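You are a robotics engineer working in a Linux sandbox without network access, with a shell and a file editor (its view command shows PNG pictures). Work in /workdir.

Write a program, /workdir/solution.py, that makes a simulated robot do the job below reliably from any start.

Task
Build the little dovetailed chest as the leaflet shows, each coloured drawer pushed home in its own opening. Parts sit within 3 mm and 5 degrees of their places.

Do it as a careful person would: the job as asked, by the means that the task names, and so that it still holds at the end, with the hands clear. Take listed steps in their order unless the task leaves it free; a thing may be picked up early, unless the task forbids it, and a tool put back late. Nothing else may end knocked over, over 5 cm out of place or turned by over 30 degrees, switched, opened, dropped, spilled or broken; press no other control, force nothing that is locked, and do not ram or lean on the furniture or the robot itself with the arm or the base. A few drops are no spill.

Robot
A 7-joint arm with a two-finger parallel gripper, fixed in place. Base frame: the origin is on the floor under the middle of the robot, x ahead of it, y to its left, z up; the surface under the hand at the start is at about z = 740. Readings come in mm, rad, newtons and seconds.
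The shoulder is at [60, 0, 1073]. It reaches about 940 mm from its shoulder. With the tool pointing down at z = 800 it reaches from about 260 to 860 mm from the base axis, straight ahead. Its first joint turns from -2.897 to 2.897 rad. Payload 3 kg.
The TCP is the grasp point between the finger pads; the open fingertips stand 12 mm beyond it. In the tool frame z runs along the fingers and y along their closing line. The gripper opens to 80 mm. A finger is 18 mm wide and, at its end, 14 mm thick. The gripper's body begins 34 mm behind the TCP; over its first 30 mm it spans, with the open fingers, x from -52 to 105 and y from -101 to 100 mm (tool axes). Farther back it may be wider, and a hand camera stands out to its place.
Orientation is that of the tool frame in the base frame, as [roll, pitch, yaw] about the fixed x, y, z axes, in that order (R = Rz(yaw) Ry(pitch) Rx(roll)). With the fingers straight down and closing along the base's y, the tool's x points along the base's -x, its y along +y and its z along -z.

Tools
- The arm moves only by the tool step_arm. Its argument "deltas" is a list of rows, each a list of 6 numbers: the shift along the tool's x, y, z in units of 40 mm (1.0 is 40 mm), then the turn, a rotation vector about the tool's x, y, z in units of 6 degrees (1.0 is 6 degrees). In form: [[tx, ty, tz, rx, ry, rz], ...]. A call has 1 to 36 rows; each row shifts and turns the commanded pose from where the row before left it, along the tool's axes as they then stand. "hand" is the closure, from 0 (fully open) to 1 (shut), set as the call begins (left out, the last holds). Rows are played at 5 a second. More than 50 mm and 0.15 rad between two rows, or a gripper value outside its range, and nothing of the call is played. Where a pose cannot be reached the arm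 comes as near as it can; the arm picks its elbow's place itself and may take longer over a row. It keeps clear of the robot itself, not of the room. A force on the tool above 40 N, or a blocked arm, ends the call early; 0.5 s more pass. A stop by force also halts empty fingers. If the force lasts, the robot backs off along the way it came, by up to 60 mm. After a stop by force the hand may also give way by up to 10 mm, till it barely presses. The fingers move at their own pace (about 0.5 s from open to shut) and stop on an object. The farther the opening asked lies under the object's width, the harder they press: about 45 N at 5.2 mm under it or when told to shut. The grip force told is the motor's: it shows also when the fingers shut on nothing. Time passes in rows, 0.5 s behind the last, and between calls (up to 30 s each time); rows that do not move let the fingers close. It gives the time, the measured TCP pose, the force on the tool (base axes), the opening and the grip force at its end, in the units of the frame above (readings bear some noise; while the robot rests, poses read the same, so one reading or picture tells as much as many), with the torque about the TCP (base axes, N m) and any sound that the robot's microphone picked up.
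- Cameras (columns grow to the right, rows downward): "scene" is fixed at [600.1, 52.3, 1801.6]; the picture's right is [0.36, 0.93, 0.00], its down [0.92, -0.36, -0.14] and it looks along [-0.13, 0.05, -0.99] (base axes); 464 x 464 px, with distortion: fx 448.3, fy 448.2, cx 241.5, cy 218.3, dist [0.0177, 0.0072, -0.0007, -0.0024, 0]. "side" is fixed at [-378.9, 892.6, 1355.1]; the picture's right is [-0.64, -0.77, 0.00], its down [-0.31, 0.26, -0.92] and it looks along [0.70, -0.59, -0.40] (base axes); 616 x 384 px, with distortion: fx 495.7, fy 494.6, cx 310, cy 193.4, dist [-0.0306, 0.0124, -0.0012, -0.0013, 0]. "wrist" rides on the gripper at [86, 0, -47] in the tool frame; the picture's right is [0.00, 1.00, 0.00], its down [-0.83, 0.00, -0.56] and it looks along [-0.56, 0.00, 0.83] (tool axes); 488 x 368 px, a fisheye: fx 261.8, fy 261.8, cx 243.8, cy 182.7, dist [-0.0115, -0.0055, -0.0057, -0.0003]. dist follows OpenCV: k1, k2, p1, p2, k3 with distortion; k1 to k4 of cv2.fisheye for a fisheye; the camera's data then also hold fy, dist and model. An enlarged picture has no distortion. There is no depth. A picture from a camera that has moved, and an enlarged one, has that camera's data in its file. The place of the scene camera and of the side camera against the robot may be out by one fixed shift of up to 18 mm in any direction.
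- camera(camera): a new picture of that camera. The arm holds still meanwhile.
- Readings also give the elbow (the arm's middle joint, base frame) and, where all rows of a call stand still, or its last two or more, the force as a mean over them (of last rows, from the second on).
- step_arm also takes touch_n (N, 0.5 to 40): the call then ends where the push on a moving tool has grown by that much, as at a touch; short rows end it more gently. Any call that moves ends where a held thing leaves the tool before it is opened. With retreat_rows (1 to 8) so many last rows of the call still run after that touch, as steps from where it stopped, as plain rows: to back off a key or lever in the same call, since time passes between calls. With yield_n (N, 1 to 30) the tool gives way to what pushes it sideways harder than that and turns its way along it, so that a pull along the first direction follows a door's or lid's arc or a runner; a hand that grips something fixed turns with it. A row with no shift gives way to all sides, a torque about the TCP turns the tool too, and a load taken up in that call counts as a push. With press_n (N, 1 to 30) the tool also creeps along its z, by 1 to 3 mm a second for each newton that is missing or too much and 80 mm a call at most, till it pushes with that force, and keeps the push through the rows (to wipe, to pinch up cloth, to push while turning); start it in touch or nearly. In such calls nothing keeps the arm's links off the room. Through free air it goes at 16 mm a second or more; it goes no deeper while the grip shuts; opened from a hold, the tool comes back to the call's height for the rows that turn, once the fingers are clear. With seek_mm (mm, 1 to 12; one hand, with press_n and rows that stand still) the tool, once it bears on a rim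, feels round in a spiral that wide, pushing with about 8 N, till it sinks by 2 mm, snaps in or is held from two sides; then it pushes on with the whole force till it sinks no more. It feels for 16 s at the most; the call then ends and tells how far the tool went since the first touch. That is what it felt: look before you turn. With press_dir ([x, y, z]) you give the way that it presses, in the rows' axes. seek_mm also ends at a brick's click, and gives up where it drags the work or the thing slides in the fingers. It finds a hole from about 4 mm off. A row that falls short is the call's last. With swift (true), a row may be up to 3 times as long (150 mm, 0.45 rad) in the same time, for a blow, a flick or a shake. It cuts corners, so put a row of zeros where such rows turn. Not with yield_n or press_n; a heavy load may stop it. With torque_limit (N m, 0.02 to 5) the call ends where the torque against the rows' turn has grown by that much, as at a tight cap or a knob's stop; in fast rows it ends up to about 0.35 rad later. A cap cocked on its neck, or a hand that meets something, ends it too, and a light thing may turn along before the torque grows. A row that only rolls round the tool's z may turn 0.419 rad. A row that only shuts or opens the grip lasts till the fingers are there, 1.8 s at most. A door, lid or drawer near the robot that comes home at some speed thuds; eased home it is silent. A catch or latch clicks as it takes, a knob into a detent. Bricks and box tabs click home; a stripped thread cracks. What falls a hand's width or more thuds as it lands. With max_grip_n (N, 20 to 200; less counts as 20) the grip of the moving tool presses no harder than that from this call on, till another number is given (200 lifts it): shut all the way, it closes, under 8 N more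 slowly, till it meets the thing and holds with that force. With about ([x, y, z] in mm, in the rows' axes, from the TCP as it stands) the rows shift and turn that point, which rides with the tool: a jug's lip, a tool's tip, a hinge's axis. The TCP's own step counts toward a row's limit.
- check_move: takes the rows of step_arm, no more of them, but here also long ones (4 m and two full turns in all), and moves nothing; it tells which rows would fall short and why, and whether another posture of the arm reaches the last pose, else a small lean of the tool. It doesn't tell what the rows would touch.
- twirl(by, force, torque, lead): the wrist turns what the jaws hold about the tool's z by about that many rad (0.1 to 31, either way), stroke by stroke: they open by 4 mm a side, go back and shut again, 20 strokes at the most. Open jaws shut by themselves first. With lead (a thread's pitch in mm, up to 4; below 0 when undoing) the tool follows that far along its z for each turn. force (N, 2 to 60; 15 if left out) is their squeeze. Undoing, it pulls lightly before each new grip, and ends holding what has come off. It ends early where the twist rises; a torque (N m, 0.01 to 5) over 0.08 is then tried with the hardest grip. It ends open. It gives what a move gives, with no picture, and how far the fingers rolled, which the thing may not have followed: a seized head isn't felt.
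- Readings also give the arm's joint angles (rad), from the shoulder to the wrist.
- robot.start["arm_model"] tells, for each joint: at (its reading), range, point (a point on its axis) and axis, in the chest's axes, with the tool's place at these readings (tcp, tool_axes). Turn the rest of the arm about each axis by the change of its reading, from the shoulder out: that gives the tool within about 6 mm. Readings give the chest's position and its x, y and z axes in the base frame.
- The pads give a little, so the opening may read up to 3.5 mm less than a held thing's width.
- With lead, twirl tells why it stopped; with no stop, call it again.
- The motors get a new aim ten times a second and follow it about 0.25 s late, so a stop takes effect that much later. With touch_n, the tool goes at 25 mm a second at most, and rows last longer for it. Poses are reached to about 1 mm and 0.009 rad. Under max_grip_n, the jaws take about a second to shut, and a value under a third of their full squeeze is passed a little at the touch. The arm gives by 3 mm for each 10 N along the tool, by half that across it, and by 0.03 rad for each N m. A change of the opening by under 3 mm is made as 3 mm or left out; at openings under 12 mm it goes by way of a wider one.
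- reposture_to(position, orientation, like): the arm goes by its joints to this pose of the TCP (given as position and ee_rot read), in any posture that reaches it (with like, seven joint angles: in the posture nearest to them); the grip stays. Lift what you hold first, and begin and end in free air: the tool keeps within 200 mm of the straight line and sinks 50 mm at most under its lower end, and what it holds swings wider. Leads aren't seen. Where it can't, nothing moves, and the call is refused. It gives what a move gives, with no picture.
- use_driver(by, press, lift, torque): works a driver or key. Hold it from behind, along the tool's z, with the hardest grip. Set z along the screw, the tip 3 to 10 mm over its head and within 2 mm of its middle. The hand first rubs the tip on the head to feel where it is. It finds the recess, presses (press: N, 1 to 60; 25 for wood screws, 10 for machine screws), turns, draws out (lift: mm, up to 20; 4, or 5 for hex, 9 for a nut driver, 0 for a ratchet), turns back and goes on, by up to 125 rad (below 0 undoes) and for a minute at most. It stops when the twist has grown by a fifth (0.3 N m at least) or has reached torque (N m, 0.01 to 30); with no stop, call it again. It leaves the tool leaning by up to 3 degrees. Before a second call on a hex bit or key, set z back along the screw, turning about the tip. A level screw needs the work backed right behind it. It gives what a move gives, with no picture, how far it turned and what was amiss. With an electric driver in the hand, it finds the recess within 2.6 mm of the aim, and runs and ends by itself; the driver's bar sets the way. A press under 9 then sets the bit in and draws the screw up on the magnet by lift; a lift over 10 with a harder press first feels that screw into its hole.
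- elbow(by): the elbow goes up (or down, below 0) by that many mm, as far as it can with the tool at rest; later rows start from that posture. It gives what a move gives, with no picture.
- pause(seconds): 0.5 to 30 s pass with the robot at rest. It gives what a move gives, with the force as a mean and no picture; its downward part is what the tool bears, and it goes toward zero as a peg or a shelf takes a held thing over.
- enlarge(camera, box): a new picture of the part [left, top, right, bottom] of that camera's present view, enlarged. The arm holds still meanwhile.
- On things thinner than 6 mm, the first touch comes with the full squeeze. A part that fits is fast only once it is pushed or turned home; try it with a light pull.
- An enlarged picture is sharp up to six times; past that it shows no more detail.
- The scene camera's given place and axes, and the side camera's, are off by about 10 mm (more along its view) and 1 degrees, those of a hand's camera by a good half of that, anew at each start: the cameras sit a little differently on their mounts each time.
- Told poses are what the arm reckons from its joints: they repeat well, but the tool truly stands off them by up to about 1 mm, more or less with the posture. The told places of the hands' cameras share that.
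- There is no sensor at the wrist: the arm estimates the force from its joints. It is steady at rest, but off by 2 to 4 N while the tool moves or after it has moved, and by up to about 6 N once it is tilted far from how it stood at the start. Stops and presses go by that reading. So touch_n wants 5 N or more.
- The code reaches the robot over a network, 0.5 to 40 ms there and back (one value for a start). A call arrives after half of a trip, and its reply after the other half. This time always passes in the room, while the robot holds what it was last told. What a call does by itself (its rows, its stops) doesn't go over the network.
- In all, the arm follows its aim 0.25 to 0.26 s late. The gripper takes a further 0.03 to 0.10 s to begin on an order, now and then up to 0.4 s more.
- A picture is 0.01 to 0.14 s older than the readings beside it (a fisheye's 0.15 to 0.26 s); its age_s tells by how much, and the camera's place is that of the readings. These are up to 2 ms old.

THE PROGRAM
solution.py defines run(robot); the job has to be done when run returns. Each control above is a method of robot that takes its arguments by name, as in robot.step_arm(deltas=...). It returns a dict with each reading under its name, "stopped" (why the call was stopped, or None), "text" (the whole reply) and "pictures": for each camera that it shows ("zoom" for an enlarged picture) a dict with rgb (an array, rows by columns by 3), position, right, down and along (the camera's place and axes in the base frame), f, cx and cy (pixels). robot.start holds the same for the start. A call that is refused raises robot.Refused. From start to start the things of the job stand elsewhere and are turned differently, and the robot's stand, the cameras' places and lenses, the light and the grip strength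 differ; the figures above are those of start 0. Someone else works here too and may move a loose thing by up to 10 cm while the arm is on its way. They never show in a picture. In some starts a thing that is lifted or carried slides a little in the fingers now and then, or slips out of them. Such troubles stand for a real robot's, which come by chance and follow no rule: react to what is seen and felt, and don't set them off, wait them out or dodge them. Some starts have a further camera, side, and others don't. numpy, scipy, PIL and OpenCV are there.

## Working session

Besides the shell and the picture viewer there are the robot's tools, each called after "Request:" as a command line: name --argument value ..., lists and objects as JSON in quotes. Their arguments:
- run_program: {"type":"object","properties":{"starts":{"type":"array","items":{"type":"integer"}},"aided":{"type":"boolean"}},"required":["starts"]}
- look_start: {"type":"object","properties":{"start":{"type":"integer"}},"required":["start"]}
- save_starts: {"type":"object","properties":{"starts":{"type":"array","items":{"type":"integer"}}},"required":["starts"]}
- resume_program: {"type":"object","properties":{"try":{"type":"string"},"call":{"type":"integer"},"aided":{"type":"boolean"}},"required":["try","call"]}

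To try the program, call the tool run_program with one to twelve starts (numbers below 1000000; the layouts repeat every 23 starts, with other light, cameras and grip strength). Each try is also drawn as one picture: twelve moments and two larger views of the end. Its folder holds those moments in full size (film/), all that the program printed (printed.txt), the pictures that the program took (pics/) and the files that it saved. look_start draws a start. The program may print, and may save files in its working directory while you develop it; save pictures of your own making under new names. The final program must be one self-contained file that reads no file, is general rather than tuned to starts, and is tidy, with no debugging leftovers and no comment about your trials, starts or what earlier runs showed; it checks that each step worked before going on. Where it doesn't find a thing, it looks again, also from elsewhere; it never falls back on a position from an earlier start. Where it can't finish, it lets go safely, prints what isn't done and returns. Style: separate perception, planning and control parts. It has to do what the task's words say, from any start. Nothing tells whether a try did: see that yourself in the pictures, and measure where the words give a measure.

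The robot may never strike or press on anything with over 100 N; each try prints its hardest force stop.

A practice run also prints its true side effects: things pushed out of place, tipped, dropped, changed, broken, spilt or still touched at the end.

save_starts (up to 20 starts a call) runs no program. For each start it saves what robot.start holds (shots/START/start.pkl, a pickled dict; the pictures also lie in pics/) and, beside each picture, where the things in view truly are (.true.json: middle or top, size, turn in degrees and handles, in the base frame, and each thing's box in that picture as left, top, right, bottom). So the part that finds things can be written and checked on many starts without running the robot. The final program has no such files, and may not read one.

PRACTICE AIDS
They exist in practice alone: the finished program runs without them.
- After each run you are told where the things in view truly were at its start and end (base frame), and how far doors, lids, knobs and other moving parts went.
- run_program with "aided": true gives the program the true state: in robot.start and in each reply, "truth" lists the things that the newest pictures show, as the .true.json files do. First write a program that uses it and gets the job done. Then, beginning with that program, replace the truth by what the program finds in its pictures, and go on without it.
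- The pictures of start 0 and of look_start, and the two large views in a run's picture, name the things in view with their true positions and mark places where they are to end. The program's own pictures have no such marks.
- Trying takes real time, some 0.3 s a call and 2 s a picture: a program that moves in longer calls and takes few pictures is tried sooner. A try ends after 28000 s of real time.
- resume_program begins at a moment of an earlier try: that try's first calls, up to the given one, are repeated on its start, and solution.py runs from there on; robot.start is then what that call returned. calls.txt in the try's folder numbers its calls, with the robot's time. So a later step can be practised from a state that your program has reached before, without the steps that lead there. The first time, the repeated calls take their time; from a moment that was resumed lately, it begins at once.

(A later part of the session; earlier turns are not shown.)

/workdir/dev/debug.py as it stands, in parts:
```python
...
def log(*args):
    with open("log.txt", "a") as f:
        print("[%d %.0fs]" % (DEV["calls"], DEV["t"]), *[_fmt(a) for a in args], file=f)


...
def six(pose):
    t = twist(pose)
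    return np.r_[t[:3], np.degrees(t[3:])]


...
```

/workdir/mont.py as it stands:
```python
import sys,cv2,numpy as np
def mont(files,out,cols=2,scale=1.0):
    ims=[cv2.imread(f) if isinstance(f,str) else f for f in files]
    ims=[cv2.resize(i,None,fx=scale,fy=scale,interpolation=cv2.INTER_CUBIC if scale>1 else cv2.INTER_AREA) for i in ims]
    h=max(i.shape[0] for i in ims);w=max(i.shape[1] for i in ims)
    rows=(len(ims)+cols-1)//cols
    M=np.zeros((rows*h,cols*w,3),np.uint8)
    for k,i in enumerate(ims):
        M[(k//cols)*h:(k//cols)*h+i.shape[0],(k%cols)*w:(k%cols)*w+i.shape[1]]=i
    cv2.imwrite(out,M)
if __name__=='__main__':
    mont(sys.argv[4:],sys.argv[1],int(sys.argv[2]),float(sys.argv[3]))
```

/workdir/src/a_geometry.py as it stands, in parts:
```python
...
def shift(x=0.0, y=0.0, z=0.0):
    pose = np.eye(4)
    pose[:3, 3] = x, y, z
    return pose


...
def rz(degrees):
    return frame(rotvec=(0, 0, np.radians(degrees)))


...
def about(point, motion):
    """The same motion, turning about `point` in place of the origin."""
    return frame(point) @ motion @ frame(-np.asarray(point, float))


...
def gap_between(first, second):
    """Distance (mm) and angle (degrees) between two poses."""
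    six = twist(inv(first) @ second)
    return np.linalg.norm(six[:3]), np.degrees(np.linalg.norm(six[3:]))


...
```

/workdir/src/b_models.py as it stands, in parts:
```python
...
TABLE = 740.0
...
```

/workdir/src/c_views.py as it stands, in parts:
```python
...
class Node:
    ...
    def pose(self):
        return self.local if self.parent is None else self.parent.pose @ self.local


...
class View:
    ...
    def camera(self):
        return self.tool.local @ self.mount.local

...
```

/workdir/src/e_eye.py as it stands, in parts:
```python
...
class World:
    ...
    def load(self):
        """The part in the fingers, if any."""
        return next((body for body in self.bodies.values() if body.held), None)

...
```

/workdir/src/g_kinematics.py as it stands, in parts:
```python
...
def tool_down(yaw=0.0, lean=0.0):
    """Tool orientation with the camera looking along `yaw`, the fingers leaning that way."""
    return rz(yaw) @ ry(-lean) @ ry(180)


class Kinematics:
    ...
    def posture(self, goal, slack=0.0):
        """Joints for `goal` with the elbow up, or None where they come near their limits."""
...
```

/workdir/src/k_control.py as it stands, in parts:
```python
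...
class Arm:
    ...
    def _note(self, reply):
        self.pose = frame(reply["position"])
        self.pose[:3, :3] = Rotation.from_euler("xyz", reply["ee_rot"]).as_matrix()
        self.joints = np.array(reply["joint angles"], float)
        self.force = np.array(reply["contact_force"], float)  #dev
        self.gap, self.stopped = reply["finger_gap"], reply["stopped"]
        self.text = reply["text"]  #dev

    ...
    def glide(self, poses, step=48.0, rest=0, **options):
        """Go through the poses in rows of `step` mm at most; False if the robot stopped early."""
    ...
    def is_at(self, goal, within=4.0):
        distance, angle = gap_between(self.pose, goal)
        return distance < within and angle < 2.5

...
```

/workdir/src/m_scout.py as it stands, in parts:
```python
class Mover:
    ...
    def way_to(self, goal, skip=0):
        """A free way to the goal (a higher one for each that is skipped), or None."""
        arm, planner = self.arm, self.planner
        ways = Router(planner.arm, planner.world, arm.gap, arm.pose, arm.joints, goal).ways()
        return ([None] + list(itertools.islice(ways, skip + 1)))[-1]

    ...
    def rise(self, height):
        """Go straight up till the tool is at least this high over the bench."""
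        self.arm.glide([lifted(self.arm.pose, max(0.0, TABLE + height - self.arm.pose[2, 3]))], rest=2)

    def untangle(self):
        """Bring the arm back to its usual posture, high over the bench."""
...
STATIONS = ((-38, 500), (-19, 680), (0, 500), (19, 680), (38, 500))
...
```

View /workdir/runs/049_start70014/film.png

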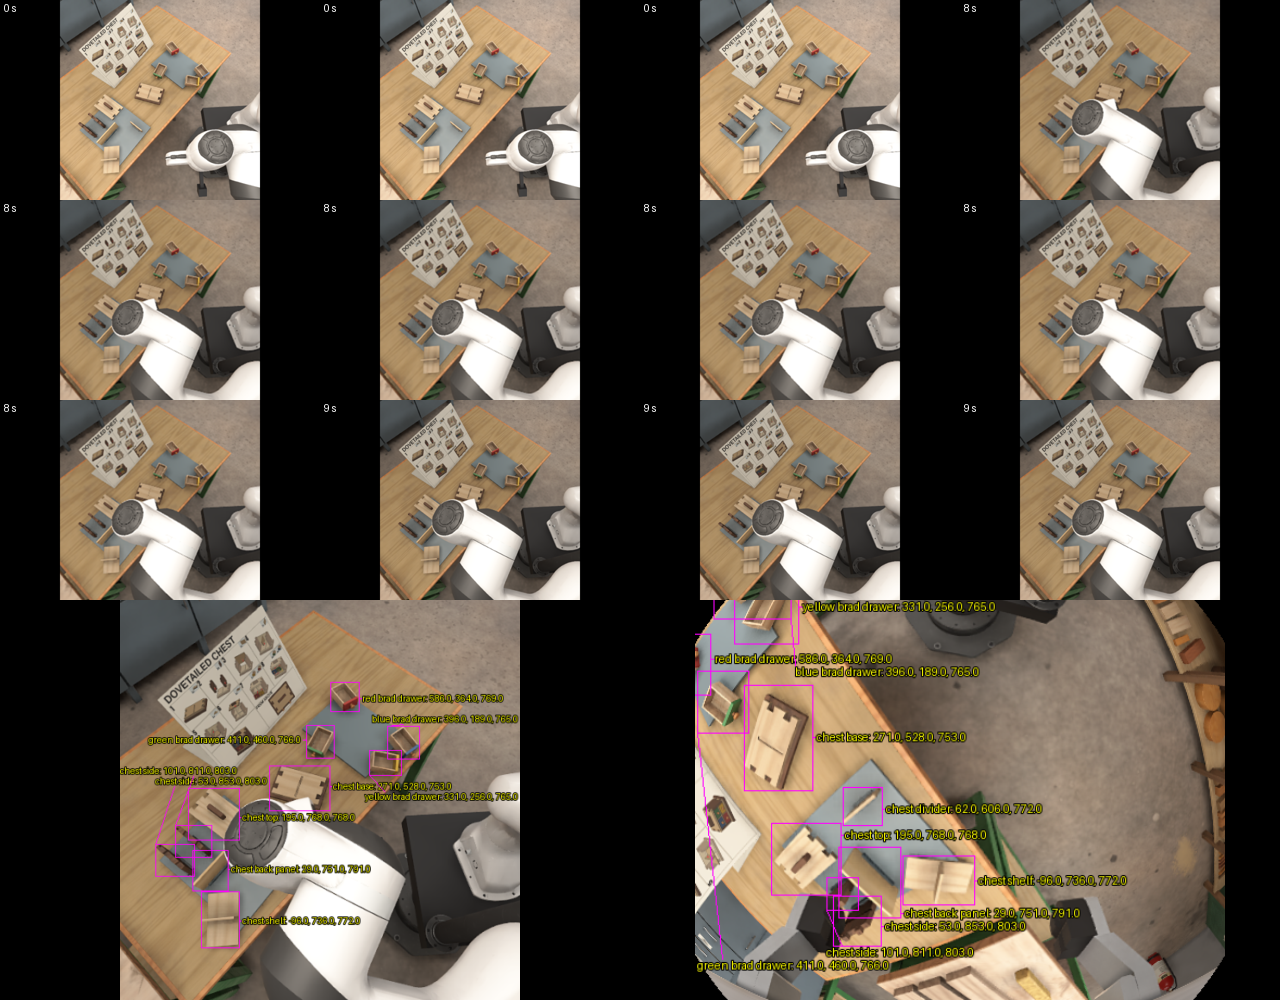

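```bash
cd /workdir && cat build.sh resume.sh final.sh; cat > dev/s_elbow.py <<'E'

def SCRIPT(b):
    robot = b.arm.robot
    log("start", b.arm.joints, robot.start["elbow"])
    b.mover.rise(360)
    log("risen", b.arm.joints)
    sc = b.scout
    start = b.planner.arm.bearing(b.arm.pose[:3, 3]) - sc.middle
    bearing, reach = sorted(STATIONS, reverse=bool(start > 0))[0]
    tool = (shift(*sc.shoulder[:2], 0) @ rz(sc.middle + bearing) @ shift(reach, 0, TABLE + 405) @ tool_down(0, -15))
    way = b.mover.way_to(tool)
    log("goal", six(tool), b.planner.arm.posture(tool), len(way))
    for k in range(0, len(way), 3):
        b.arm.glide(way[k:k + 3])
        log("way", k, b.arm.joints, b.arm.pose[:3, 3], gap_between(b.arm.pose, way[k:k + 3][-1]))
    for k in range(3):
        try:
            r = robot.elbow(by=300)
            b.arm._note(r)
            log("elbow", b.arm.joints, r["elbow"], b.arm.pose[:3, 3], r["text"][:300])
        except robot.Refused as e:
            log("refused", e)
    b.arm.aim = b.arm.pose
    b.mover.untangle()
    log("untangled", b.arm.joints)
E
./build.sh dev/debug.py dev/s_elbow.py
```

```text
#!/bin/bash
# build.sh [dev files...]  -> solution.py
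cd /workdir; cat src/[a-s]_*.py "$@" > solution.py; python3 -m py_compile solution.py
#!/bin/bash
# resume.sh runs/NNN_startS CALL [script.py] -> solution.py that resumes from that checkpoint
cd /workdir; python3 - "$1" "$2" > dev/_resume.py <<'P'
import sys,zlib,base64
print("RESUME = %r"%base64.b64encode(zlib.compress(open("%s/ck%03d.pkl"%(sys.argv[1],int(sys.argv[2])),"rb").read())).decode())
P
./build.sh dev/debug.py dev/_resume.py $3
#!/bin/bash
cd /workdir; cat src/[a-s]_*.py | grep -v '#dev' > solution.py; python3 -m py_compile solution.py; wc -l solution.py
```

Request:
run_program --starts '[70014]'

```text
start 70014: the program ran to its end; ended at 13 s after 11 calls; force stops 0; side effects: none; picture: runs/051_start70014/film.png
truly, at the start (base frame, mm): chest base middle [271.0, 528.0, 753.0], turned -109.0 degrees; chest side middle [53.0, 853.0, 803.0], turned 139.0 degrees; chest side middle [101.0, 811.0, 803.0], turned -41.0 degrees; chest back panel middle [29.0, 751.0, 791.0], turned -41.0 degrees; chest divider middle [62.0, 606.0, 772.0], turned -41.0 degrees; chest shelf middle [-96.0, 736.0, 772.0], turned 1.0 degrees; chest top middle [195.0, 768.0, 768.0], turned 51.0 degrees; red brad drawer middle [586.0, 364.0, 769.0], turned -60.0 degrees; yellow brad drawer middle [331.0, 256.0, 765.0], turned -11.0 degrees; blue brad drawer middle [396.0, 189.0, 765.0], turned -56.0 degrees; green brad drawer middle [411.0, 460.0, 766.0], turned -122.0 degrees
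truly, at the end (base frame, mm): chest base middle [271.0, 528.0, 753.0], turned -109.0 degrees; chest side middle [53.0, 853.0, 803.0], turned 139.0 degrees; chest side middle [101.0, 811.0, 803.0], turned -41.0 degrees; chest back panel middle [29.0, 751.0, 791.0], turned -41.0 degrees; chest divider middle [62.0, 606.0, 772.0], turned -41.0 degrees; chest shelf middle [-96.0, 736.0, 772.0], turned 1.0 degrees; chest top middle [195.0, 768.0, 768.0], turned 51.0 degrees; red brad drawer middle [586.0, 364.0, 769.0], turned -60.0 degrees; yellow brad drawer middle [331.0, 256.0, 765.0], turned -11.0 degrees; blue brad drawer middle [396.0, 189.0, 765.0], turned -56.0 degrees; green brad drawer middle [411.0, 460.0, 766.0], turned -122.0 degrees
<run_path>.Trouble: it found no way there; nothing moved
```

```bash
cd /workdir && ls runs | tail -4; cat runs/051_start70014/log.txt | cut -c1-420 | head -40
```

```text
049_start70015
049_start70016
049_start70017
051_start70014
[0 0s] start [ 1.01 -0.7   0.94  2.44  0.59  1.22  1.6 ] (-84.90 -104.90 1345.90)
[1 1s] risen [ 1.02 -0.72  0.9   2.39  0.56  1.29  1.6 ]
[1 1s] goal [ -75.32  481.31 1145.    135.53 -102.66   17.84] [ 1.85 -0.02  0.    1.86 -0.    1.56  0.  ] 14
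[2 3s] way 0 [ 0.94 -0.74  0.88  2.29  0.62  1.43  1.21] [-151.3  370.6 1140.3] (0.62 0.24)
[3 6s] way 3 [ 0.32 -1.21  0.96  2.07  1.    1.99  0.35] [-138.8  392.2 1175.3] (0.50 0.25)
[4 8s] way 6 [ 0.03 -1.33  0.97  1.92  1.08  2.19 -0.24] [-113.8  427.6 1177.7] (0.57 0.09)
[5 9s] way 9 [-0.09 -1.26  1.1   1.8   1.    2.13 -0.68] [ -84.9  467.6 1155.7] (0.38 0.46)
[6 9s] way 12 [-0.1  -1.26  1.12  1.78  0.98  2.11 -0.73] [ -79.8  473.6 1150.3] (10.37 4.27)
[7 10s] elbow [-0.1  -1.26  1.12  1.78  0.98  2.11 -0.73] (-220.90 102.00 1204.00) [ -80.1  473.6 1150.4] t: 10.2
position: [-80.1, 473.6, 1150.4]
ee_rot: [3.138, -0.243, -1.368]
contact_force: [0.1, -0.4, -0.2]
ft_torque: [0.19, -0.15, -0.01]
finger_gap: 79.9
finger_force: 0.1
joint angles: [-0.098, -1.26, 1.119, 1.784, 0.977, 2.108, -0.731]
elbow: [-220.9, 102.0, 1204.0]
out of reach, approached as fa
[8 11s] elbow [-0.1  -1.26  1.12  1.78  0.98  2.11 -0.73] (-220.90 102.00 1204.00) [ -80.1  473.6 1150.4] t: 11.0
position: [-80.1, 473.6, 1150.4]
ee_rot: [3.138, -0.243, -1.368]
contact_force: [0.1, -0.4, -0.1]
ft_torque: [0.19, -0.16, -0.01]
finger_gap: 79.9
finger_force: 0.0
joint angles: [-0.098, -1.258, 1.119, 1.784, 0.977, 2.108, -0.731]
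elbow: [-220.9, 102.0, 1204.0]
out of reach, approached as f
[9 12s] elbow [-0.1  -1.26  1.12  1.78  0.98  2.11 -0.73] (-220.90 102.00 1204.00) [ -80.1  473.6 1150.4] t: 11.9
position: [-80.1, 473.6, 1150.4]
ee_rot: [3.138, -0.243, -1.368]
contact_force: [0.1, -0.5, -0.2]
ft_torque: [0.2, -0.16, -0.01]
finger_gap: 79.9
finger_force: 0.0
joint angles: [-0.098, -1.258, 1.119, 1.784, 0.977, 2.108, -0.731]
elbow: [-220.9, 102.0, 1204.0]
out of reach, approached as fa
[11 13s] Traceback (most recent call last):
  File "solution.py", line 2069, in _call
```

```bash
cd /workdir && cat > dev/s_elbow.py <<'E'

def SCRIPT(b):
    robot = b.arm.robot
    def tail(r):
        return " | ".join(r["text"].splitlines()[8:])
    log("start", b.arm.joints, robot.start["elbow"])
    r = robot.elbow(by=300); b.arm._note(r)
    log("elbow", b.arm.joints, r["elbow"], b.arm.pose[:3, 3], tail(r))
    b.mover.rise(360)
    log("risen", b.arm.joints)
    sc = b.scout
    start = b.planner.arm.bearing(b.arm.pose[:3, 3]) - sc.middle
    bearing, reach = sorted(STATIONS, reverse=bool(start > 0))[0]
    tool = (shift(*sc.shoulder[:2], 0) @ rz(sc.middle + bearing) @ shift(reach, 0, TABLE + 405) @ tool_down(0, -15))
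    way = b.mover.way_to(tool)
    log("goal", six(tool), b.planner.arm.posture(tool), len(way))
    for k in range(0, len(way), 3):
        b.arm.glide(way[k:k + 3])
        log("way", k, b.arm.joints, b.arm.pose[:3, 3], gap_between(b.arm.pose, way[k:k + 3][-1]), " | ".join(b.arm.text.splitlines()[8:]))
    r = robot.elbow(by=300); b.arm._note(r)
    log("elbow", b.arm.joints, r["elbow"], b.arm.pose[:3, 3], tail(r))
    r = robot.camera(camera="side")
    b.arm.aim = b.arm.pose
    b.mover.untangle()
    log("untangled", b.arm.joints)
E
./build.sh dev/debug.py dev/s_elbow.py
```

```text
(no output)
```

Request:
run_program --starts '[70014]'

```text
start 70014: the program ran to its end; ended at 12 s after 11 calls; force stops 0; side effects: none; picture: runs/052_start70014/film.png
truly, at the start (base frame, mm): chest base middle [271.0, 528.0, 753.0], turned -109.0 degrees; chest side middle [53.0, 853.0, 803.0], turned 139.0 degrees; chest side middle [101.0, 811.0, 803.0], turned -41.0 degrees; chest back panel middle [29.0, 751.0, 791.0], turned -41.0 degrees; chest divider middle [62.0, 606.0, 772.0], turned -41.0 degrees; chest shelf middle [-96.0, 736.0, 772.0], turned 1.0 degrees; chest top middle [195.0, 768.0, 768.0], turned 51.0 degrees; red brad drawer middle [586.0, 364.0, 769.0], turned -60.0 degrees; yellow brad drawer middle [331.0, 256.0, 765.0], turned -11.0 degrees; blue brad drawer middle [396.0, 189.0, 765.0], turned -56.0 degrees; green brad drawer middle [411.0, 460.0, 766.0], turned -122.0 degrees
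truly, at the end (base frame, mm): chest base middle [271.0, 528.0, 753.0], turned -109.0 degrees; chest side middle [53.0, 853.0, 803.0], turned 139.0 degrees; chest side middle [101.0, 811.0, 803.0], turned -41.0 degrees; chest back panel middle [29.0, 751.0, 791.0], turned -41.0 degrees; chest divider middle [62.0, 606.0, 772.0], turned -41.0 degrees; chest shelf middle [-96.0, 736.0, 772.0], turned 1.0 degrees; chest top middle [195.0, 768.0, 768.0], turned 51.0 degrees; red brad drawer middle [586.0, 364.0, 769.0], turned -60.0 degrees; yellow brad drawer middle [331.0, 256.0, 765.0], turned -11.0 degrees; blue brad drawer middle [396.0, 189.0, 765.0], turned -56.0 degrees; green brad drawer middle [411.0, 460.0, 766.0], turned -122.0 degrees
<run_path>.Trouble: it found no way there; nothing moved
```

View /workdir/shots/70014/pics/000_side.png

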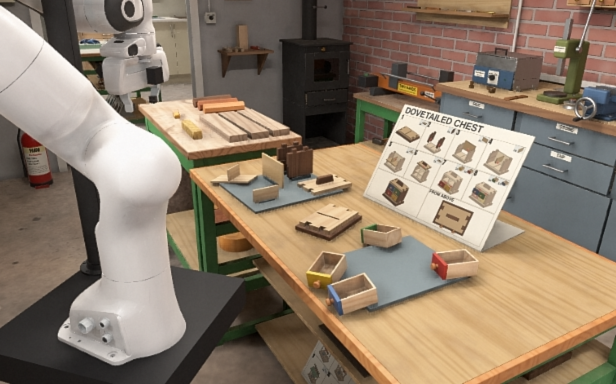

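```bash
cd /workdir && cat runs/052_start70014/log.txt | cut -c1-520 | head -12; ls runs/052_start70014/pics; python3 - <<'E'
import pickle, numpy as np, glob
np.set_printoptions(precision=2, suppress=True, linewidth=200)
for f in sorted(glob.glob('shots/*/start.pkl'), key=lambda s:int(s.split('/')[1])):
    s=pickle.load(open(f,'rb'))
    p=s['pictures']
    print(f.split('/')[1], np.array(s['position']), np.array(p['scene']['position']), np.array(p['scene']['along']), np.array(p['side']['position']) if 'side' in p else '')
E
```

```text
[0 0s] start [ 1.01 -0.7   0.94  2.44  0.59  1.22  1.6 ] (-84.90 -104.90 1345.90)
[1 1s] elbow [ 1.01 -0.7   0.94  2.44  0.59  1.22  1.6 ] (-84.90 -104.90 1345.90) [-144.8  365.8 1072.8] elbow: [-84.9, -104.9, 1345.9] | out of reach, approached as far as the arm can: row 1 | chest position: [0.1, -0.0, 1073.1] | chest axes: [[1.0, 0.0, 0.0], [0.0, 1.0, 0.0], [0.0, 0.0, 1.0]]
[2 2s] risen [ 1.01 -0.72  0.9   2.39  0.56  1.29  1.61]
[2 2s] goal [ -75.32  481.31 1145.    135.53 -102.66   17.84] [ 1.85 -0.02  0.    1.86 -0.    1.56  0.  ] 14
[3 4s] way 0 [ 0.94 -0.74  0.88  2.29  0.61  1.42  1.22] [-150.   371.4 1139.8] (0.55 0.23) elbow: [-93.9, -103.1, 1342.0] | joints allow a turn about the tool's z of: [1.222, 0.0] | chest position: [0.1, -0.0, 1073.1] | chest axes: [[1.0, 0.0, 0.0], [0.0, 1.0, 0.0], [0.0, 0.0, 1.0]]
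[4 6s] way 3 [ 0.31 -1.22  0.96  2.07  1.    1.98  0.35] [-138.5  393.  1175.2] (0.55 0.20) elbow: [-226.9, -22.1, 1227.0] | joints allow a turn about the tool's z of: [1.92, -0.175] | chest position: [0.2, 0.1, 1073.1] | chest axes: [[1.0, 0.0, -0.0001], [0.0, 1.0, -0.0001], [0.0001, 0.0001, 1.0]]
[5 8s] way 6 [ 0.03 -1.33  0.97  1.92  1.08  2.19 -0.23] [-113.5  427.3 1178.1] (0.33 0.02) elbow: [-236.8, 60.0, 1195.0] | joints allow a turn about the tool's z of: [1.396, 0.0] | chest position: [0.1, 0.1, 1073.1] | chest axes: [[1.0, 0.0, 0.0], [0.0, 1.0, -0.0001], [0.0, 0.0001, 1.0]]
[6 10s] way 9 [-0.09 -1.28  1.09  1.8   1.    2.13 -0.68] [ -85.   468.  1155.1] (0.50 0.17) elbow: [-224.0, 98.9, 1201.0] | joints allow a turn about the tool's z of: [0.175, 0.0] | chest position: [0.1, 0.1, 1073.1] | chest axes: [[1.0, 0.0, 0.0], [0.0, 1.0, -0.0001], [0.0, 0.0001, 1.0]]
[7 10s] way 12 [-0.1  -1.26  1.11  1.78  0.99  2.12 -0.73] [ -80.4  473.9 1151.1] (10.86 4.49) elbow: [-221.2, 104.1, 1203.1] | out of reach, approached as far as the arm can: row 1 (row 1: the arm would meet the robot's body; short by 11.0 mm and 0.07 rad) | joints allow a turn about the tool's z of: [0.0, -0.175] | chest position: [0.1, 0.1, 1073.1] | chest axes: [[1.0, 0.0, 0.0], [0.0, 1.0, -0.0001], [0.0, 0.0001, 1.0]]
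[8 11s] elbow [-0.1  -1.27  1.11  1.78  0.99  2.12 -0.73] (-221.20 104.10 1203.10) [ -80.5  473.8 1151.1] elbow: [-221.2, 104.1, 1203.1] | out of reach, approached as far as the arm can: row 1 | chest position: [0.1, -0.0, 1073.1] | chest axes: [[1.0, 0.0, 0.0], [0.0, 1.0, 0.0], [0.0, 0.0, 1.0]]
[11 12s] Traceback (most recent call last):
  File "solution.py", line 2069, in _call
000_scene.json
000_scene.png
000_side.json
000_side.png
000_wrist.json
000_wrist.png
010_side.json
010_side.png
0 [418.5  80.1 995.1] [ 600.1   52.3 1801.6] [-0.13  0.05 -0.99] [-378.9  892.6 1355.1]
1 [ 424.9  101.7 1024. ] [ 352.3  100.8 1772.4] [ 0.13  0.09 -0.99] [  72.1 1324.6 1334.1]
2 [ 425.8  189.5 1019.5] [  36.   334.9 1790.1] [ 0.13  0.16 -0.98] [-965.6  727.2 1356. ]
3 [457.8 227.1 990.4] [  23.9  389.2 1742. ] [ 0.24  0.03 -0.97] [-433.4  742.5 1247. ]
4 [ 147.4  369.2 1073.1] [ 145.4  287.3 1781.1] [ 0.08  0.15 -0.98] [ 655.7 -308.2 1101.7]
5 [-24.  463.6 999.8] [  92.1  438.8 1763.6] [ 0.27  0.03 -0.96] [ 672.6 -297.7 1102. ]
6 [ 538.2  -92.8 1047.5] [ 164.8  339.3 1720.4] [ 0.35 -0.22 -0.91] [ 144.  -619.9 1115. ]
7 [ 440.1 -153.7 1010.8] [ 312.1  279.  1783.3] [ 0.2  -0.14 -0.97] [ 155.5  932.9 1186.3]
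8 [  6.6 392.7 999.2] [ -14.5  385.1 1710.2] [ 0.37  0.04 -0.93] [ 466.8 -348.9 1254.4]
9 [ 377.6  172.  1084.3] [ 185.7  263.6 1746.7] [ 0.21  0.28 -0.94] [ 541.2 -353.3 1047.8]
10 [ 363.8  167.9 1038.7] [ 411.8  186.7 1785.7] [ 0.12 -0.3  -0.95] [1088.6  973.5 1271.8]
11 [ 421.8  239.2 1062.1] [   4.2  559.8 1745.5] [ 0.26 -0.07 -0.96] [ 856.2 -566.9 1138.2]
12 [388.8 353.4 996.8] [ 326.6  189.3 1725.6] [ 0.01  0.33 -0.94] [-436.8  593.1 1226.8]
13 [ 376.2  355.1 1086.8] [ -47.3  416.2 1715.5] [ 0.38  0.11 -0.92] [-558.8  439.7 1091.8]
14 [410.4 363.8 998. ] [ 600.8  607.1 1749.8] [-0.12 -0.28 -0.95] [-116.8 1771.9 1485.1]
15 [ 401.9   84.8 1066.8] [ 602.8  302.8 1770.1] [-0.14 -0.04 -0.99] [ -50.7  859.3 1076.4]
16 [ 376.9  377.8 1077.9] [ 404.3 -127.8 1774.5] [ 0.2   0.24 -0.95] [ 303.6 -681.4 1151. ]
17 [ 390.5  127.1 1078.1] [ 294.2  531.4 1749.2] [ 0.11 -0.2  -0.97] [ -26.1  969.4 1178. ]
18 [ 250.9  401.6 1063.7] [ 181.1  309.3 1807.7] [ 0.14  0.13 -0.98] [-512.8  608.7 1248.3]
19 [ 412.5 -255.2 1014.9] [ 155.5  362.8 1767.5] [ 0.19 -0.29 -0.94] [ 385.4 -808.1 1107.7]
20 [ 367.7  393.2 1020. ] [ 294.7  279.4 1778.4] [ 0.21  0.05 -0.98] [ 190.4 -518.5 1116.1]
21 [-183.5  517.  1086.7] [-107.6  620.5 1693.7] [ 0.32 -0.14 -0.94] [ 499.2 -258.7 1109.2]
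22 [ 473.8  180.4 1070.9] [  56.   227.5 1734.3] [ 0.15  0.29 -0.94] [-396.  1016.9 1162.9]
70014 [-144.9  365.8 1072.8] [-188.8  488.6 1745.5] [ 0.4  -0.03 -0.92] [ 546.9 -617.4 1315. ]
```

View /workdir/shots/70014/pics/000_scene.png

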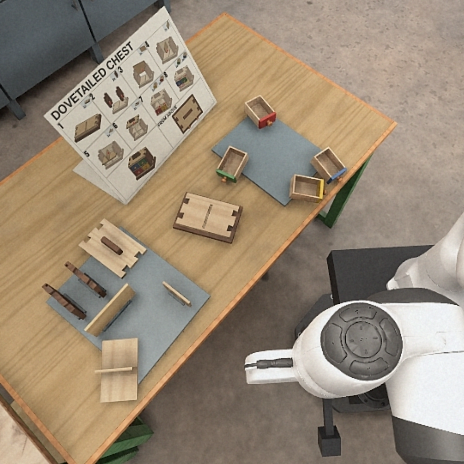

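```bash
cd /workdir && python3 mont.py v/m.png 3 0.8 runs/052_start70014/pics/010_side.png shots/0/pics/000_side.png shots/1/pics/000_side.png shots/2/pics/000_side.png shots/14/pics/000_side.png shots/10/pics/000_side.png shots/21/pics/000_side.png shots/5/pics/000_side.png shots/8/pics/000_side.png shots/19/pics/000_side.png shots/6/pics/000_side.png shots/7/pics/000_side.png
```

```text
(no output)
```

View /workdir/v/m.png

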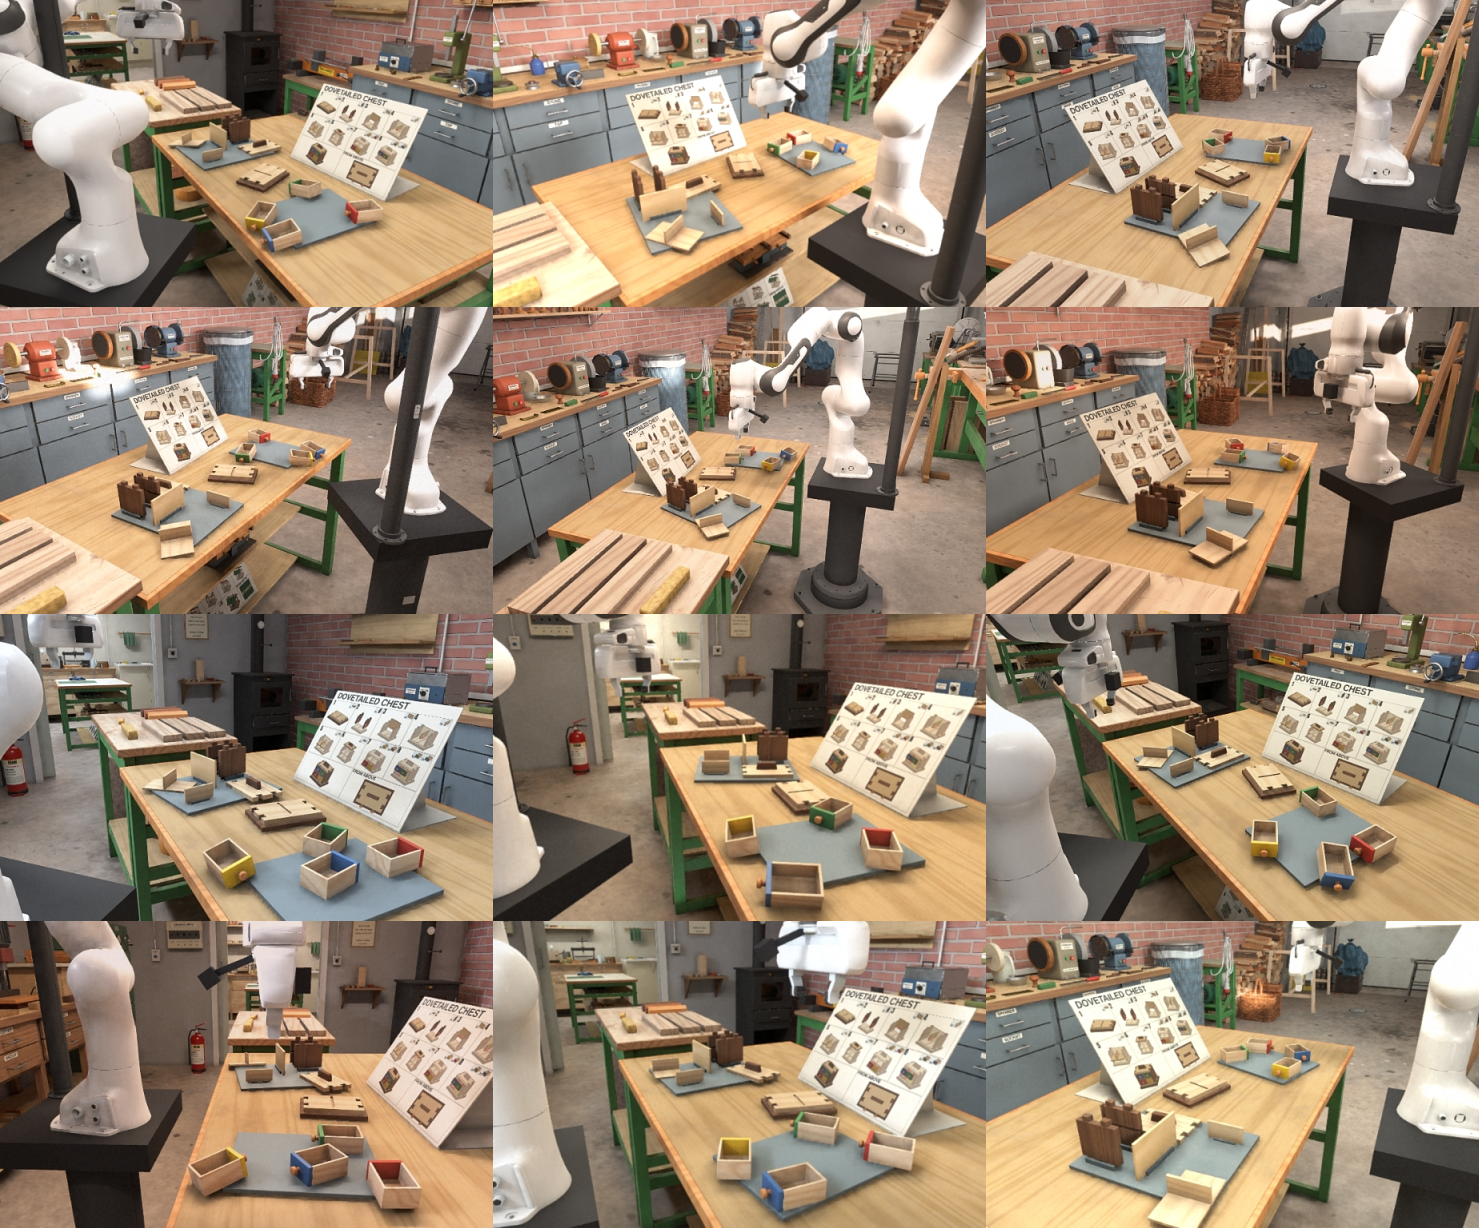

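```bash
cd /workdir && python3 - <<'E'
import pickle, numpy as np
np.set_printoptions(precision=0, suppress=True)
def hit(s,u,v,z=745):
    p=pickle.load(open(f'shots/{s}/start.pkl','rb'))['pictures']['side']
    d=np.array(p['along'])+np.array(p['right'])*(u-p['cx'])/p['f']+np.array(p['down'])*(v-p['cy'])/p['f']
    o=np.array(p['position']); return o+d*(z-o[2])/d[2]
print(14,hit(14,(887-493)/.8,(493-307)/.8))
print(2,hit(2,390/.8,(533-307)/.8))
print(1,hit(1,(1441-986)/.8,208/.8))
print(0,hit(0,(947-493)/.8,300/.8))
print(19,hit(19,62/.8,(1098-921)/.8))
print(70014,hit(70014,97,268))
E
grep -h "fell short" runs/0[34]*/log.txt | cut -c1-120 | head -60; grep -l "fell short" runs/0[34]*/log.txt | wc -l
```

```text
14 [-179.  169.  745.]
2 [-143.  167.  745.]
1 [-163.  189.  745.]
0 [-168.  155.  745.]
19 [-158.  138.  745.]
70014 [-186.  174.  745.]
[324 698s] fell short False (6.66 0.82) [ 0.1   1.01  1.    1.59 -0.96  1.11 -2.06]
[327 708s] fell short False (6.51 0.35) [ 0.72  0.68  0.16  1.66 -0.16  0.83 -2.46]
[330 719s] fell short False (6.42 0.12) [ 0.72  0.68  0.17  1.66 -0.16  0.83 -2.46]
[335 731s] fell short False (6.20 0.35) [ 0.7   0.68  0.18  1.66 -0.18  0.82 -2.45]
[344 755s] fell short False (142.75 118.20) [ 0.88  0.57 -0.31  1.67  0.19  0.98 -0.27]
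[447 815s] fell short False (214.24 2.30) [-0.56 -0.86  0.82  2.51  0.46  1.6  -0.45]
[378 903s] fell short False (129.75 14.37) [ 1.93 -0.01  0.11  1.83  0.02  1.57 -0.02]
[438 1102s] fell short False (130.36 14.32) [ 1.88 -0.    0.17  1.84  0.    1.56 -0.  ]
[495 1008s] fell short True (52.05 30.31) [ 0.65  0.35  0.04  2.47 -1.27  0.21  1.87]
[320 608s] fell short True (52.53 30.12) [ 0.36  0.38  0.33  2.45 -1.36  0.3   1.92]
[322 616s] fell short True (350.52 118.15) [ 0.76 -0.19  0.02  2.1   0.01  1.22 -0.79]
[324 621s] fell short True (350.48 118.02) [ 0.76 -0.19  0.02  2.1   0.01  1.22 -0.79]
[391 748s] fell short True (40.83 165.27) [ 0.76 -1.39 -1.72  2.7  -1.09  1.33 -1.61]
[308 526s] fell short True (98.60 131.34) [-0.82 -0.67  1.41  2.77  0.83  1.03 -0.53]
[390 790s] fell short True (378.86 31.84) [-0.37  0.32  0.38  2.71  0.47 -0.19 -0.57]
[392 796s] fell short True (522.93 71.08) [-0.07 -0.18  0.01  2.1  -0.    1.23 -0.78]
[394 800s] fell short True (522.82 71.08) [-0.07 -0.18  0.01  2.1  -0.    1.23 -0.78]
[313 565s] fell short True (95.50 131.16) [-0.85 -0.79  1.45  2.75  0.93  1.11 -0.59]
[2 8s] fell short False (8.27 4.00) [-0.11 -1.26  1.12  1.78  0.97  2.12 -0.75]
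[282 497s] fell short True (57.05 24.93) [-0.02  0.7   0.68  1.76 -0.55  0.88  1.76]
10
```

```bash
cd /workdir && cat > dev/s_elbow.py <<'E'

def SCRIPT(b):
    robot, arm, kin, sc = b.arm.robot, b.arm, b.planner.arm, b.scout
    def tail():
        return " | ".join(l for l in arm.text.splitlines()[8:] if not l.startswith(("chest", "joints allow")))
    def station(bearing, reach=500):
        return shift(*sc.shoulder[:2], 0) @ rz(bearing) @ shift(reach, 0, TABLE + 405) @ tool_down(0, -15)
    def attempt(f, *a):
        try:
            f(*a); log("ok", arm.joints, arm.pose[:3, 3], tail())
        except Trouble as t:
            log("trouble", t)
    b.mover.rise(360)
    log("middle", sc.middle)
    way = b.mover.way_to(station(sc.middle + 38))
    arm.glide(way); log("stuck", arm.joints, tail())
    for k in range(4):
        arm.glide([about(sc.shoulder, rz(-5 * j)) @ arm.pose for j in (1, 2, 3)]); log("swung", arm.joints, tail())
        attempt(b.mover.untangle)
    attempt(b.mover.travel, station(60))
    for bearing in range(65, 160, 5):
        arm.glide([station(bearing)]); log("bearing", bearing, arm.joints, tail())
        if not arm.is_at(station(bearing)): break
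E
./build.sh dev/debug.py dev/s_elbow.py
```

```text
(no output)
```

Request:
resume_program --try "049_start70014" --call 0

```text
refused: call: 1 to 3 in that try
```

Request:
resume_program --try "052_start70014" --call 1

```text
start 70014: the program crashed; ended at 1 s after 0 calls; force stops 0; side effects: none; picture: runs/053_start70014/film.png
truly, at the start (base frame, mm): chest base middle [271.0, 528.0, 753.0], turned -109.0 degrees; chest side middle [53.0, 853.0, 803.0], turned 139.0 degrees; chest side middle [101.0, 811.0, 803.0], turned -41.0 degrees; chest back panel middle [29.0, 751.0, 791.0], turned -41.0 degrees; chest divider middle [62.0, 606.0, 772.0], turned -41.0 degrees; chest shelf middle [-96.0, 736.0, 772.0], turned 1.0 degrees; chest top middle [195.0, 768.0, 768.0], turned 51.0 degrees; red brad drawer middle [586.0, 364.0, 769.0], turned -60.0 degrees; yellow brad drawer middle [331.0, 256.0, 765.0], turned -11.0 degrees; blue brad drawer middle [396.0, 189.0, 765.0], turned -56.0 degrees; green brad drawer middle [411.0, 460.0, 766.0], turned -122.0 degrees
truly, at the end (base frame, mm): chest base middle [271.0, 528.0, 753.0], turned -109.0 degrees; chest side middle [53.0, 853.0, 803.0], turned 139.0 degrees; chest side middle [101.0, 811.0, 803.0], turned -41.0 degrees; chest back panel middle [29.0, 751.0, 791.0], turned -41.0 degrees; chest divider middle [62.0, 606.0, 772.0], turned -41.0 degrees; chest shelf middle [-96.0, 736.0, 772.0], turned 1.0 degrees; chest top middle [195.0, 768.0, 768.0], turned 51.0 degrees; red brad drawer middle [586.0, 364.0, 769.0], turned -60.0 degrees; yellow brad drawer middle [331.0, 256.0, 765.0], turned -11.0 degrees; blue brad drawer middle [396.0, 189.0, 765.0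], turned -56.0 degrees; green brad drawer middle [411.0, 460.0, 766.0], turned -122.0 degrees
Traceback (most recent call last):
  File "solution.py", line 3136, in run
    b = DEV["builder"] = Builder(robot)
                         ~~~~~~~^^^^^^^
  File "solution.py", line 2883, in __init__
    self.eye = Eye(robot, self.arm)
               ~~~^^^^^^^^^^^^^^^^^
  File "solution.py", line 957, in __init__
    lens = robot.start["pictures"]["wrist"]
           ~~~~~~~~~~~~~~~~~~~~~~~^^^^^^^^^
KeyError: 'wrist'
```

Request:
run_program --starts '[70014]' --aided true

```text
start 70014: the program ran to its end; ended at 21 s after 23 calls; force stops 0; side effects: none; picture: runs/054_start70014/film.png
truly, at the start (base frame, mm): chest base middle [271.0, 528.0, 753.0], turned -109.0 degrees; chest side middle [53.0, 853.0, 803.0], turned 139.0 degrees; chest side middle [101.0, 811.0, 803.0], turned -41.0 degrees; chest back panel middle [29.0, 751.0, 791.0], turned -41.0 degrees; chest divider middle [62.0, 606.0, 772.0], turned -41.0 degrees; chest shelf middle [-96.0, 736.0, 772.0], turned 1.0 degrees; chest top middle [195.0, 768.0, 768.0], turned 51.0 degrees; red brad drawer middle [586.0, 364.0, 769.0], turned -60.0 degrees; yellow brad drawer middle [331.0, 256.0, 765.0], turned -11.0 degrees; blue brad drawer middle [396.0, 189.0, 765.0], turned -56.0 degrees; green brad drawer middle [411.0, 460.0, 766.0], turned -122.0 degrees
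truly, at the end (base frame, mm): chest base middle [271.0, 528.0, 753.0], turned -109.0 degrees; chest side middle [53.0, 853.0, 803.0], turned 139.0 degrees; chest side middle [101.0, 811.0, 803.0], turned -41.0 degrees; chest back panel middle [29.0, 751.0, 791.0], turned -41.0 degrees; chest divider middle [62.0, 606.0, 772.0], turned -41.0 degrees; chest shelf middle [-96.0, 736.0, 772.0], turned 1.0 degrees; chest top middle [195.0, 768.0, 768.0], turned 51.0 degrees; red brad drawer middle [586.0, 364.0, 769.0], turned -60.0 degrees; yellow brad drawer middle [331.0, 256.0, 765.0], turned -11.0 degrees; blue brad drawer middle [396.0, 189.0, 765.0], turned -56.0 degrees; green brad drawer middle [411.0, 460.0, 766.0], turned -122.0 degrees
```

```bash
cd /workdir && cat $(ls -d runs/*_start70014 | tail -1)/log.txt | cut -c1-300 | head -40
```

```text
[1 1s] middle 67.71
[2 8s] stuck [-0.1  -1.27  1.12  1.78  0.97  2.11 -0.74] elbow: [-222.0, 103.8, 1201.8] | out of reach, approached as far as the arm can: row 20 (row 20: the arm would meet the robot's body; short by 6.0 mm and 0.035 rad)
[3 8s] swung [-0.1  -1.26  1.12  1.78  0.97  2.11 -0.74] elbow: [-221.1, 104.1, 1202.1] | out of reach, approached as far as the arm can: row 1 (row 1: the arm would meet the robot's body; short by 43.0 mm and 0.087 rad)
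[5 9s] trouble it found no way there; nothing moved
[6 10s] swung [-0.1  -1.26  1.12  1.78  0.97  2.11 -0.74] elbow: [-221.1, 104.1, 1202.1] | out of reach, approached as far as the arm can: row 1 (row 1: the arm would meet the robot's body; short by 43.0 mm and 0.087 rad)
[8 11s] trouble it found no way there; nothing moved
[9 12s] swung [-0.1  -1.26  1.12  1.78  0.97  2.11 -0.74] elbow: [-221.1, 104.1, 1202.1] | out of reach, approached as far as the arm can: row 1 (row 1: the arm would meet the robot's body; short by 43.0 mm and 0.087 rad)
[11 13s] trouble it found no way there; nothing moved
[12 13s] swung [-0.1  -1.26  1.12  1.78  0.97  2.11 -0.74] elbow: [-221.1, 104.1, 1202.1] | out of reach, approached as far as the arm can: row 1 (row 1: the arm would meet the robot's body; short by 43.0 mm and 0.087 rad)
[14 14s] trouble it found no way there; nothing moved
[15 15s] fell short False (388.14 41.33) [-0.09 -1.25  1.09  1.79  0.96  2.11 -0.74]
[17 16s] trouble it found no way there; nothing moved
[18 17s] bearing 65 [-0.09 -1.25  1.09  1.79  0.96  2.11 -0.74] elbow: [-220.9, 97.9, 1208.0] | out of reach, approached as far as the arm can: row 1 (row 1: the arm would meet the robot's body; short by 44.0 mm and 0.087 rad)
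[23 21s] cpu 0.16 MB 102
```

Request:
save_starts --starts '[80001,80002,80003,80004,80005,80006,80007,80008,80009,80010,80011,80012,80013,80014,80015,80016,80017,80018,80019,80020]'

```text
shots/80001: start.pkl, pics/000_scene.true.json, pics/000_wrist.true.json, pics/000_side.true.json
shots/80002: start.pkl, pics/000_scene.true.json, pics/000_wrist.true.json, pics/000_side.true.json
shots/80003: start.pkl, pics/000_scene.true.json, pics/000_wrist.true.json, pics/000_side.true.json
shots/80004: start.pkl, pics/000_scene.true.json, pics/000_wrist.true.json, pics/000_side.true.json
shots/80005: start.pkl, pics/000_scene.true.json, pics/000_wrist.true.json, pics/000_side.true.json
shots/80006: start.pkl, pics/000_scene.true.json, pics/000_wrist.true.json, pics/000_side.true.json
shots/80007: start.pkl, pics/000_scene.true.json, pics/000_wrist.true.json, pics/000_side.true.json
shots/80008: start.pkl, pics/000_scene.true.json, pics/000_wrist.true.json, pics/000_side.true.json
shots/80009: start.pkl, pics/000_scene.true.json, pics/000_wrist.true.json, pics/000_side.true.json
shots/80010: start.pkl, pics/000_scene.true.json, pics/000_wrist.true.json, pics/000_side.true.json
shots/80011: start.pkl, pics/000_scene.true.json, pics/000_wrist.true.json, pics/000_side.true.json
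shots/80012: start.pkl, pics/000_scene.true.json, pics/000_wrist.true.json, pics/000_side.true.json
shots/80013: start.pkl, pics/000_scene.true.json, pics/000_wrist.true.json, pics/000_side.true.json
shots/80014: start.pkl, pics/000_scene.true.json, pics/000_wrist.true.json, pics/000_side.true.json
shots/80015: start.pkl, pics/000_scene.true.json, pics/000_wrist.true.json, pics/000_side.true.json
shots/80016: start.pkl, pics/000_scene.true.json, pics/000_wrist.true.json, pics/000_side.true.json
shots/80017: start.pkl, pics/000_scene.true.json, pics/000_wrist.true.json, pics/000_side.true.json
shots/80018: start.pkl, pics/000_scene.true.json, pics/000_wrist.true.json, pics/000_side.true.json
shots/80019: start.pkl, pics/000_scene.true.json, pics/000_wrist.true.json, pics/000_side.true.json
shots/80020: start.pkl, pics/000_scene.true.json, pics/000_wrist.true.json, pics/000_side.true.json
```

Request:
save_starts --starts '[80021,80022,80023,80024,80025,80026,80027,80028,80029,80030,80031,80032,80033,80034,80035,80036,80037,80038,80039,80040]'

```text
shots/80021: start.pkl, pics/000_scene.true.json, pics/000_wrist.true.json, pics/000_side.true.json
shots/80022: start.pkl, pics/000_scene.true.json, pics/000_wrist.true.json, pics/000_side.true.json
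shots/80023: start.pkl, pics/000_scene.true.json, pics/000_wrist.true.json, pics/000_side.true.json
shots/80024: start.pkl, pics/000_scene.true.json, pics/000_wrist.true.json, pics/000_side.true.json
shots/80025: start.pkl, pics/000_scene.true.json, pics/000_wrist.true.json, pics/000_side.true.json
shots/80026: start.pkl, pics/000_scene.true.json, pics/000_wrist.true.json, pics/000_side.true.json
shots/80027: start.pkl, pics/000_scene.true.json, pics/000_wrist.true.json, pics/000_side.true.json
shots/80028: start.pkl, pics/000_scene.true.json, pics/000_wrist.true.json, pics/000_side.true.json
shots/80029: start.pkl, pics/000_scene.true.json, pics/000_wrist.true.json, pics/000_side.true.json
shots/80030: start.pkl, pics/000_scene.true.json, pics/000_wrist.true.json, pics/000_side.true.json
shots/80031: start.pkl, pics/000_scene.true.json, pics/000_wrist.true.json, pics/000_side.true.json
shots/80032: start.pkl, pics/000_scene.true.json, pics/000_wrist.true.json, pics/000_side.true.json
shots/80033: start.pkl, pics/000_scene.true.json, pics/000_wrist.true.json, pics/000_side.true.json
shots/80034: start.pkl, pics/000_scene.true.json, pics/000_wrist.true.json, pics/000_side.true.json
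shots/80035: start.pkl, pics/000_scene.true.json, pics/000_wrist.true.json, pics/000_side.true.json
shots/80036: start.pkl, pics/000_scene.true.json, pics/000_wrist.true.json, pics/000_side.true.json
shots/80037: start.pkl, pics/000_scene.true.json, pics/000_wrist.true.json, pics/000_side.true.json
shots/80038: start.pkl, pics/000_scene.true.json, pics/000_wrist.true.json, pics/000_side.true.json
shots/80039: start.pkl, pics/000_scene.true.json, pics/000_wrist.true.json, pics/000_side.true.json
shots/80040: start.pkl, pics/000_scene.true.json, pics/000_wrist.true.json, pics/000_side.true.json
```

```bash
cd /workdir && cat > dev/starts.py <<'E'
import pickle, numpy as np, glob, json
np.set_printoptions(precision=2, suppress=True, linewidth=200)
rows=[]
for f in glob.glob('shots/*/start.pkl'):
    n=int(f.split('/')[1]); s=pickle.load(open(f,'rb'))
    p=np.array(s['position']); b=lambda q: np.degrees(np.arctan2(q[1],q[0]-60))
    sc=s['pictures']['scene']; o,a=np.array(sc['position']),np.array(sc['along']); mid=b(o+a*(740-o[2])/a[2])
    t=json.load(open(f'shots/{n}/pics/000_scene.true.json')); t=t['things'] if isinstance(t,dict) else t
    P=np.array([x['middle'] for x in t if 'middle' in x and ('chest' in x['name'] or 'drawer' in x['name'])])
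    B=[b(q) for q in P]; R=np.hypot(P[:,0]-60,P[:,1])
    rows.append((b(p),"%6d L%2d hand %4.0f r%4.0f mid %4.0f parts %4.0f..%4.0f r %3.0f..%3.0f n%d j2 %5.2f"%(n,n%23,b(p),np.hypot(p[0]-60,p[1]),mid,min(B),max(B),R.min(),R.max(),len(P),s['joint angles'][2])))
for _,r in sorted(rows): print(r)
E
python3 dev/starts.py
```

```text
Traceback (most recent call last):
  File "/workdir/dev/starts.py", line 10, in <module>
    B=[b(q) for q in P]; R=np.hypot(P[:,0]-60,P[:,1])
                                    ~^^^^^
IndexError: too many indices for array: array is 1-dimensional, but 2 were indexed
```

```bash
cd /workdir && head -c 400 shots/80001/pics/000_scene.true.json; sed -i "s/    t=json.load.*/    t=[x for g in glob.glob(f'shots\/{n}\/pics\/*.true.json') for x in (lambda t: t['things'] if isinstance(t,dict) else t)(json.load(open(g)))]/" dev/starts.py; python3 dev/starts.py | cut -c1-80
```

```text
{"time_s": 0.0, "things": [{"name": "chest base", "centre": [639.0, 139.0, 753.0], "size": [160.0, 108.0, 26.0], "yaw": -104.0, "tilt": 0, "foot_top_z": [740.0, 766.0], "box": [212, 151, 281, 205]}, {"name": "chest side", "centre": [628.0, 507.0, 803.0], "size": [12.0, 92.0, 103.0], "yaw": 92.0, "tilt": 180, "foot_top_z": [751.0, 854.0], "box": [83, 110, 112, 162]}, {"name": "chest side", "centre"Traceback (most recent call last):
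  File "/workdir/dev/starts.py", line 10, in <module>
    B=[b(q) for q in P]; R=np.hypot(P[:,0]-60,P[:,1])
                                    ~^^^^^
IndexError: too many indices for array: array is 1-dimensional, but 2 were indexed
```

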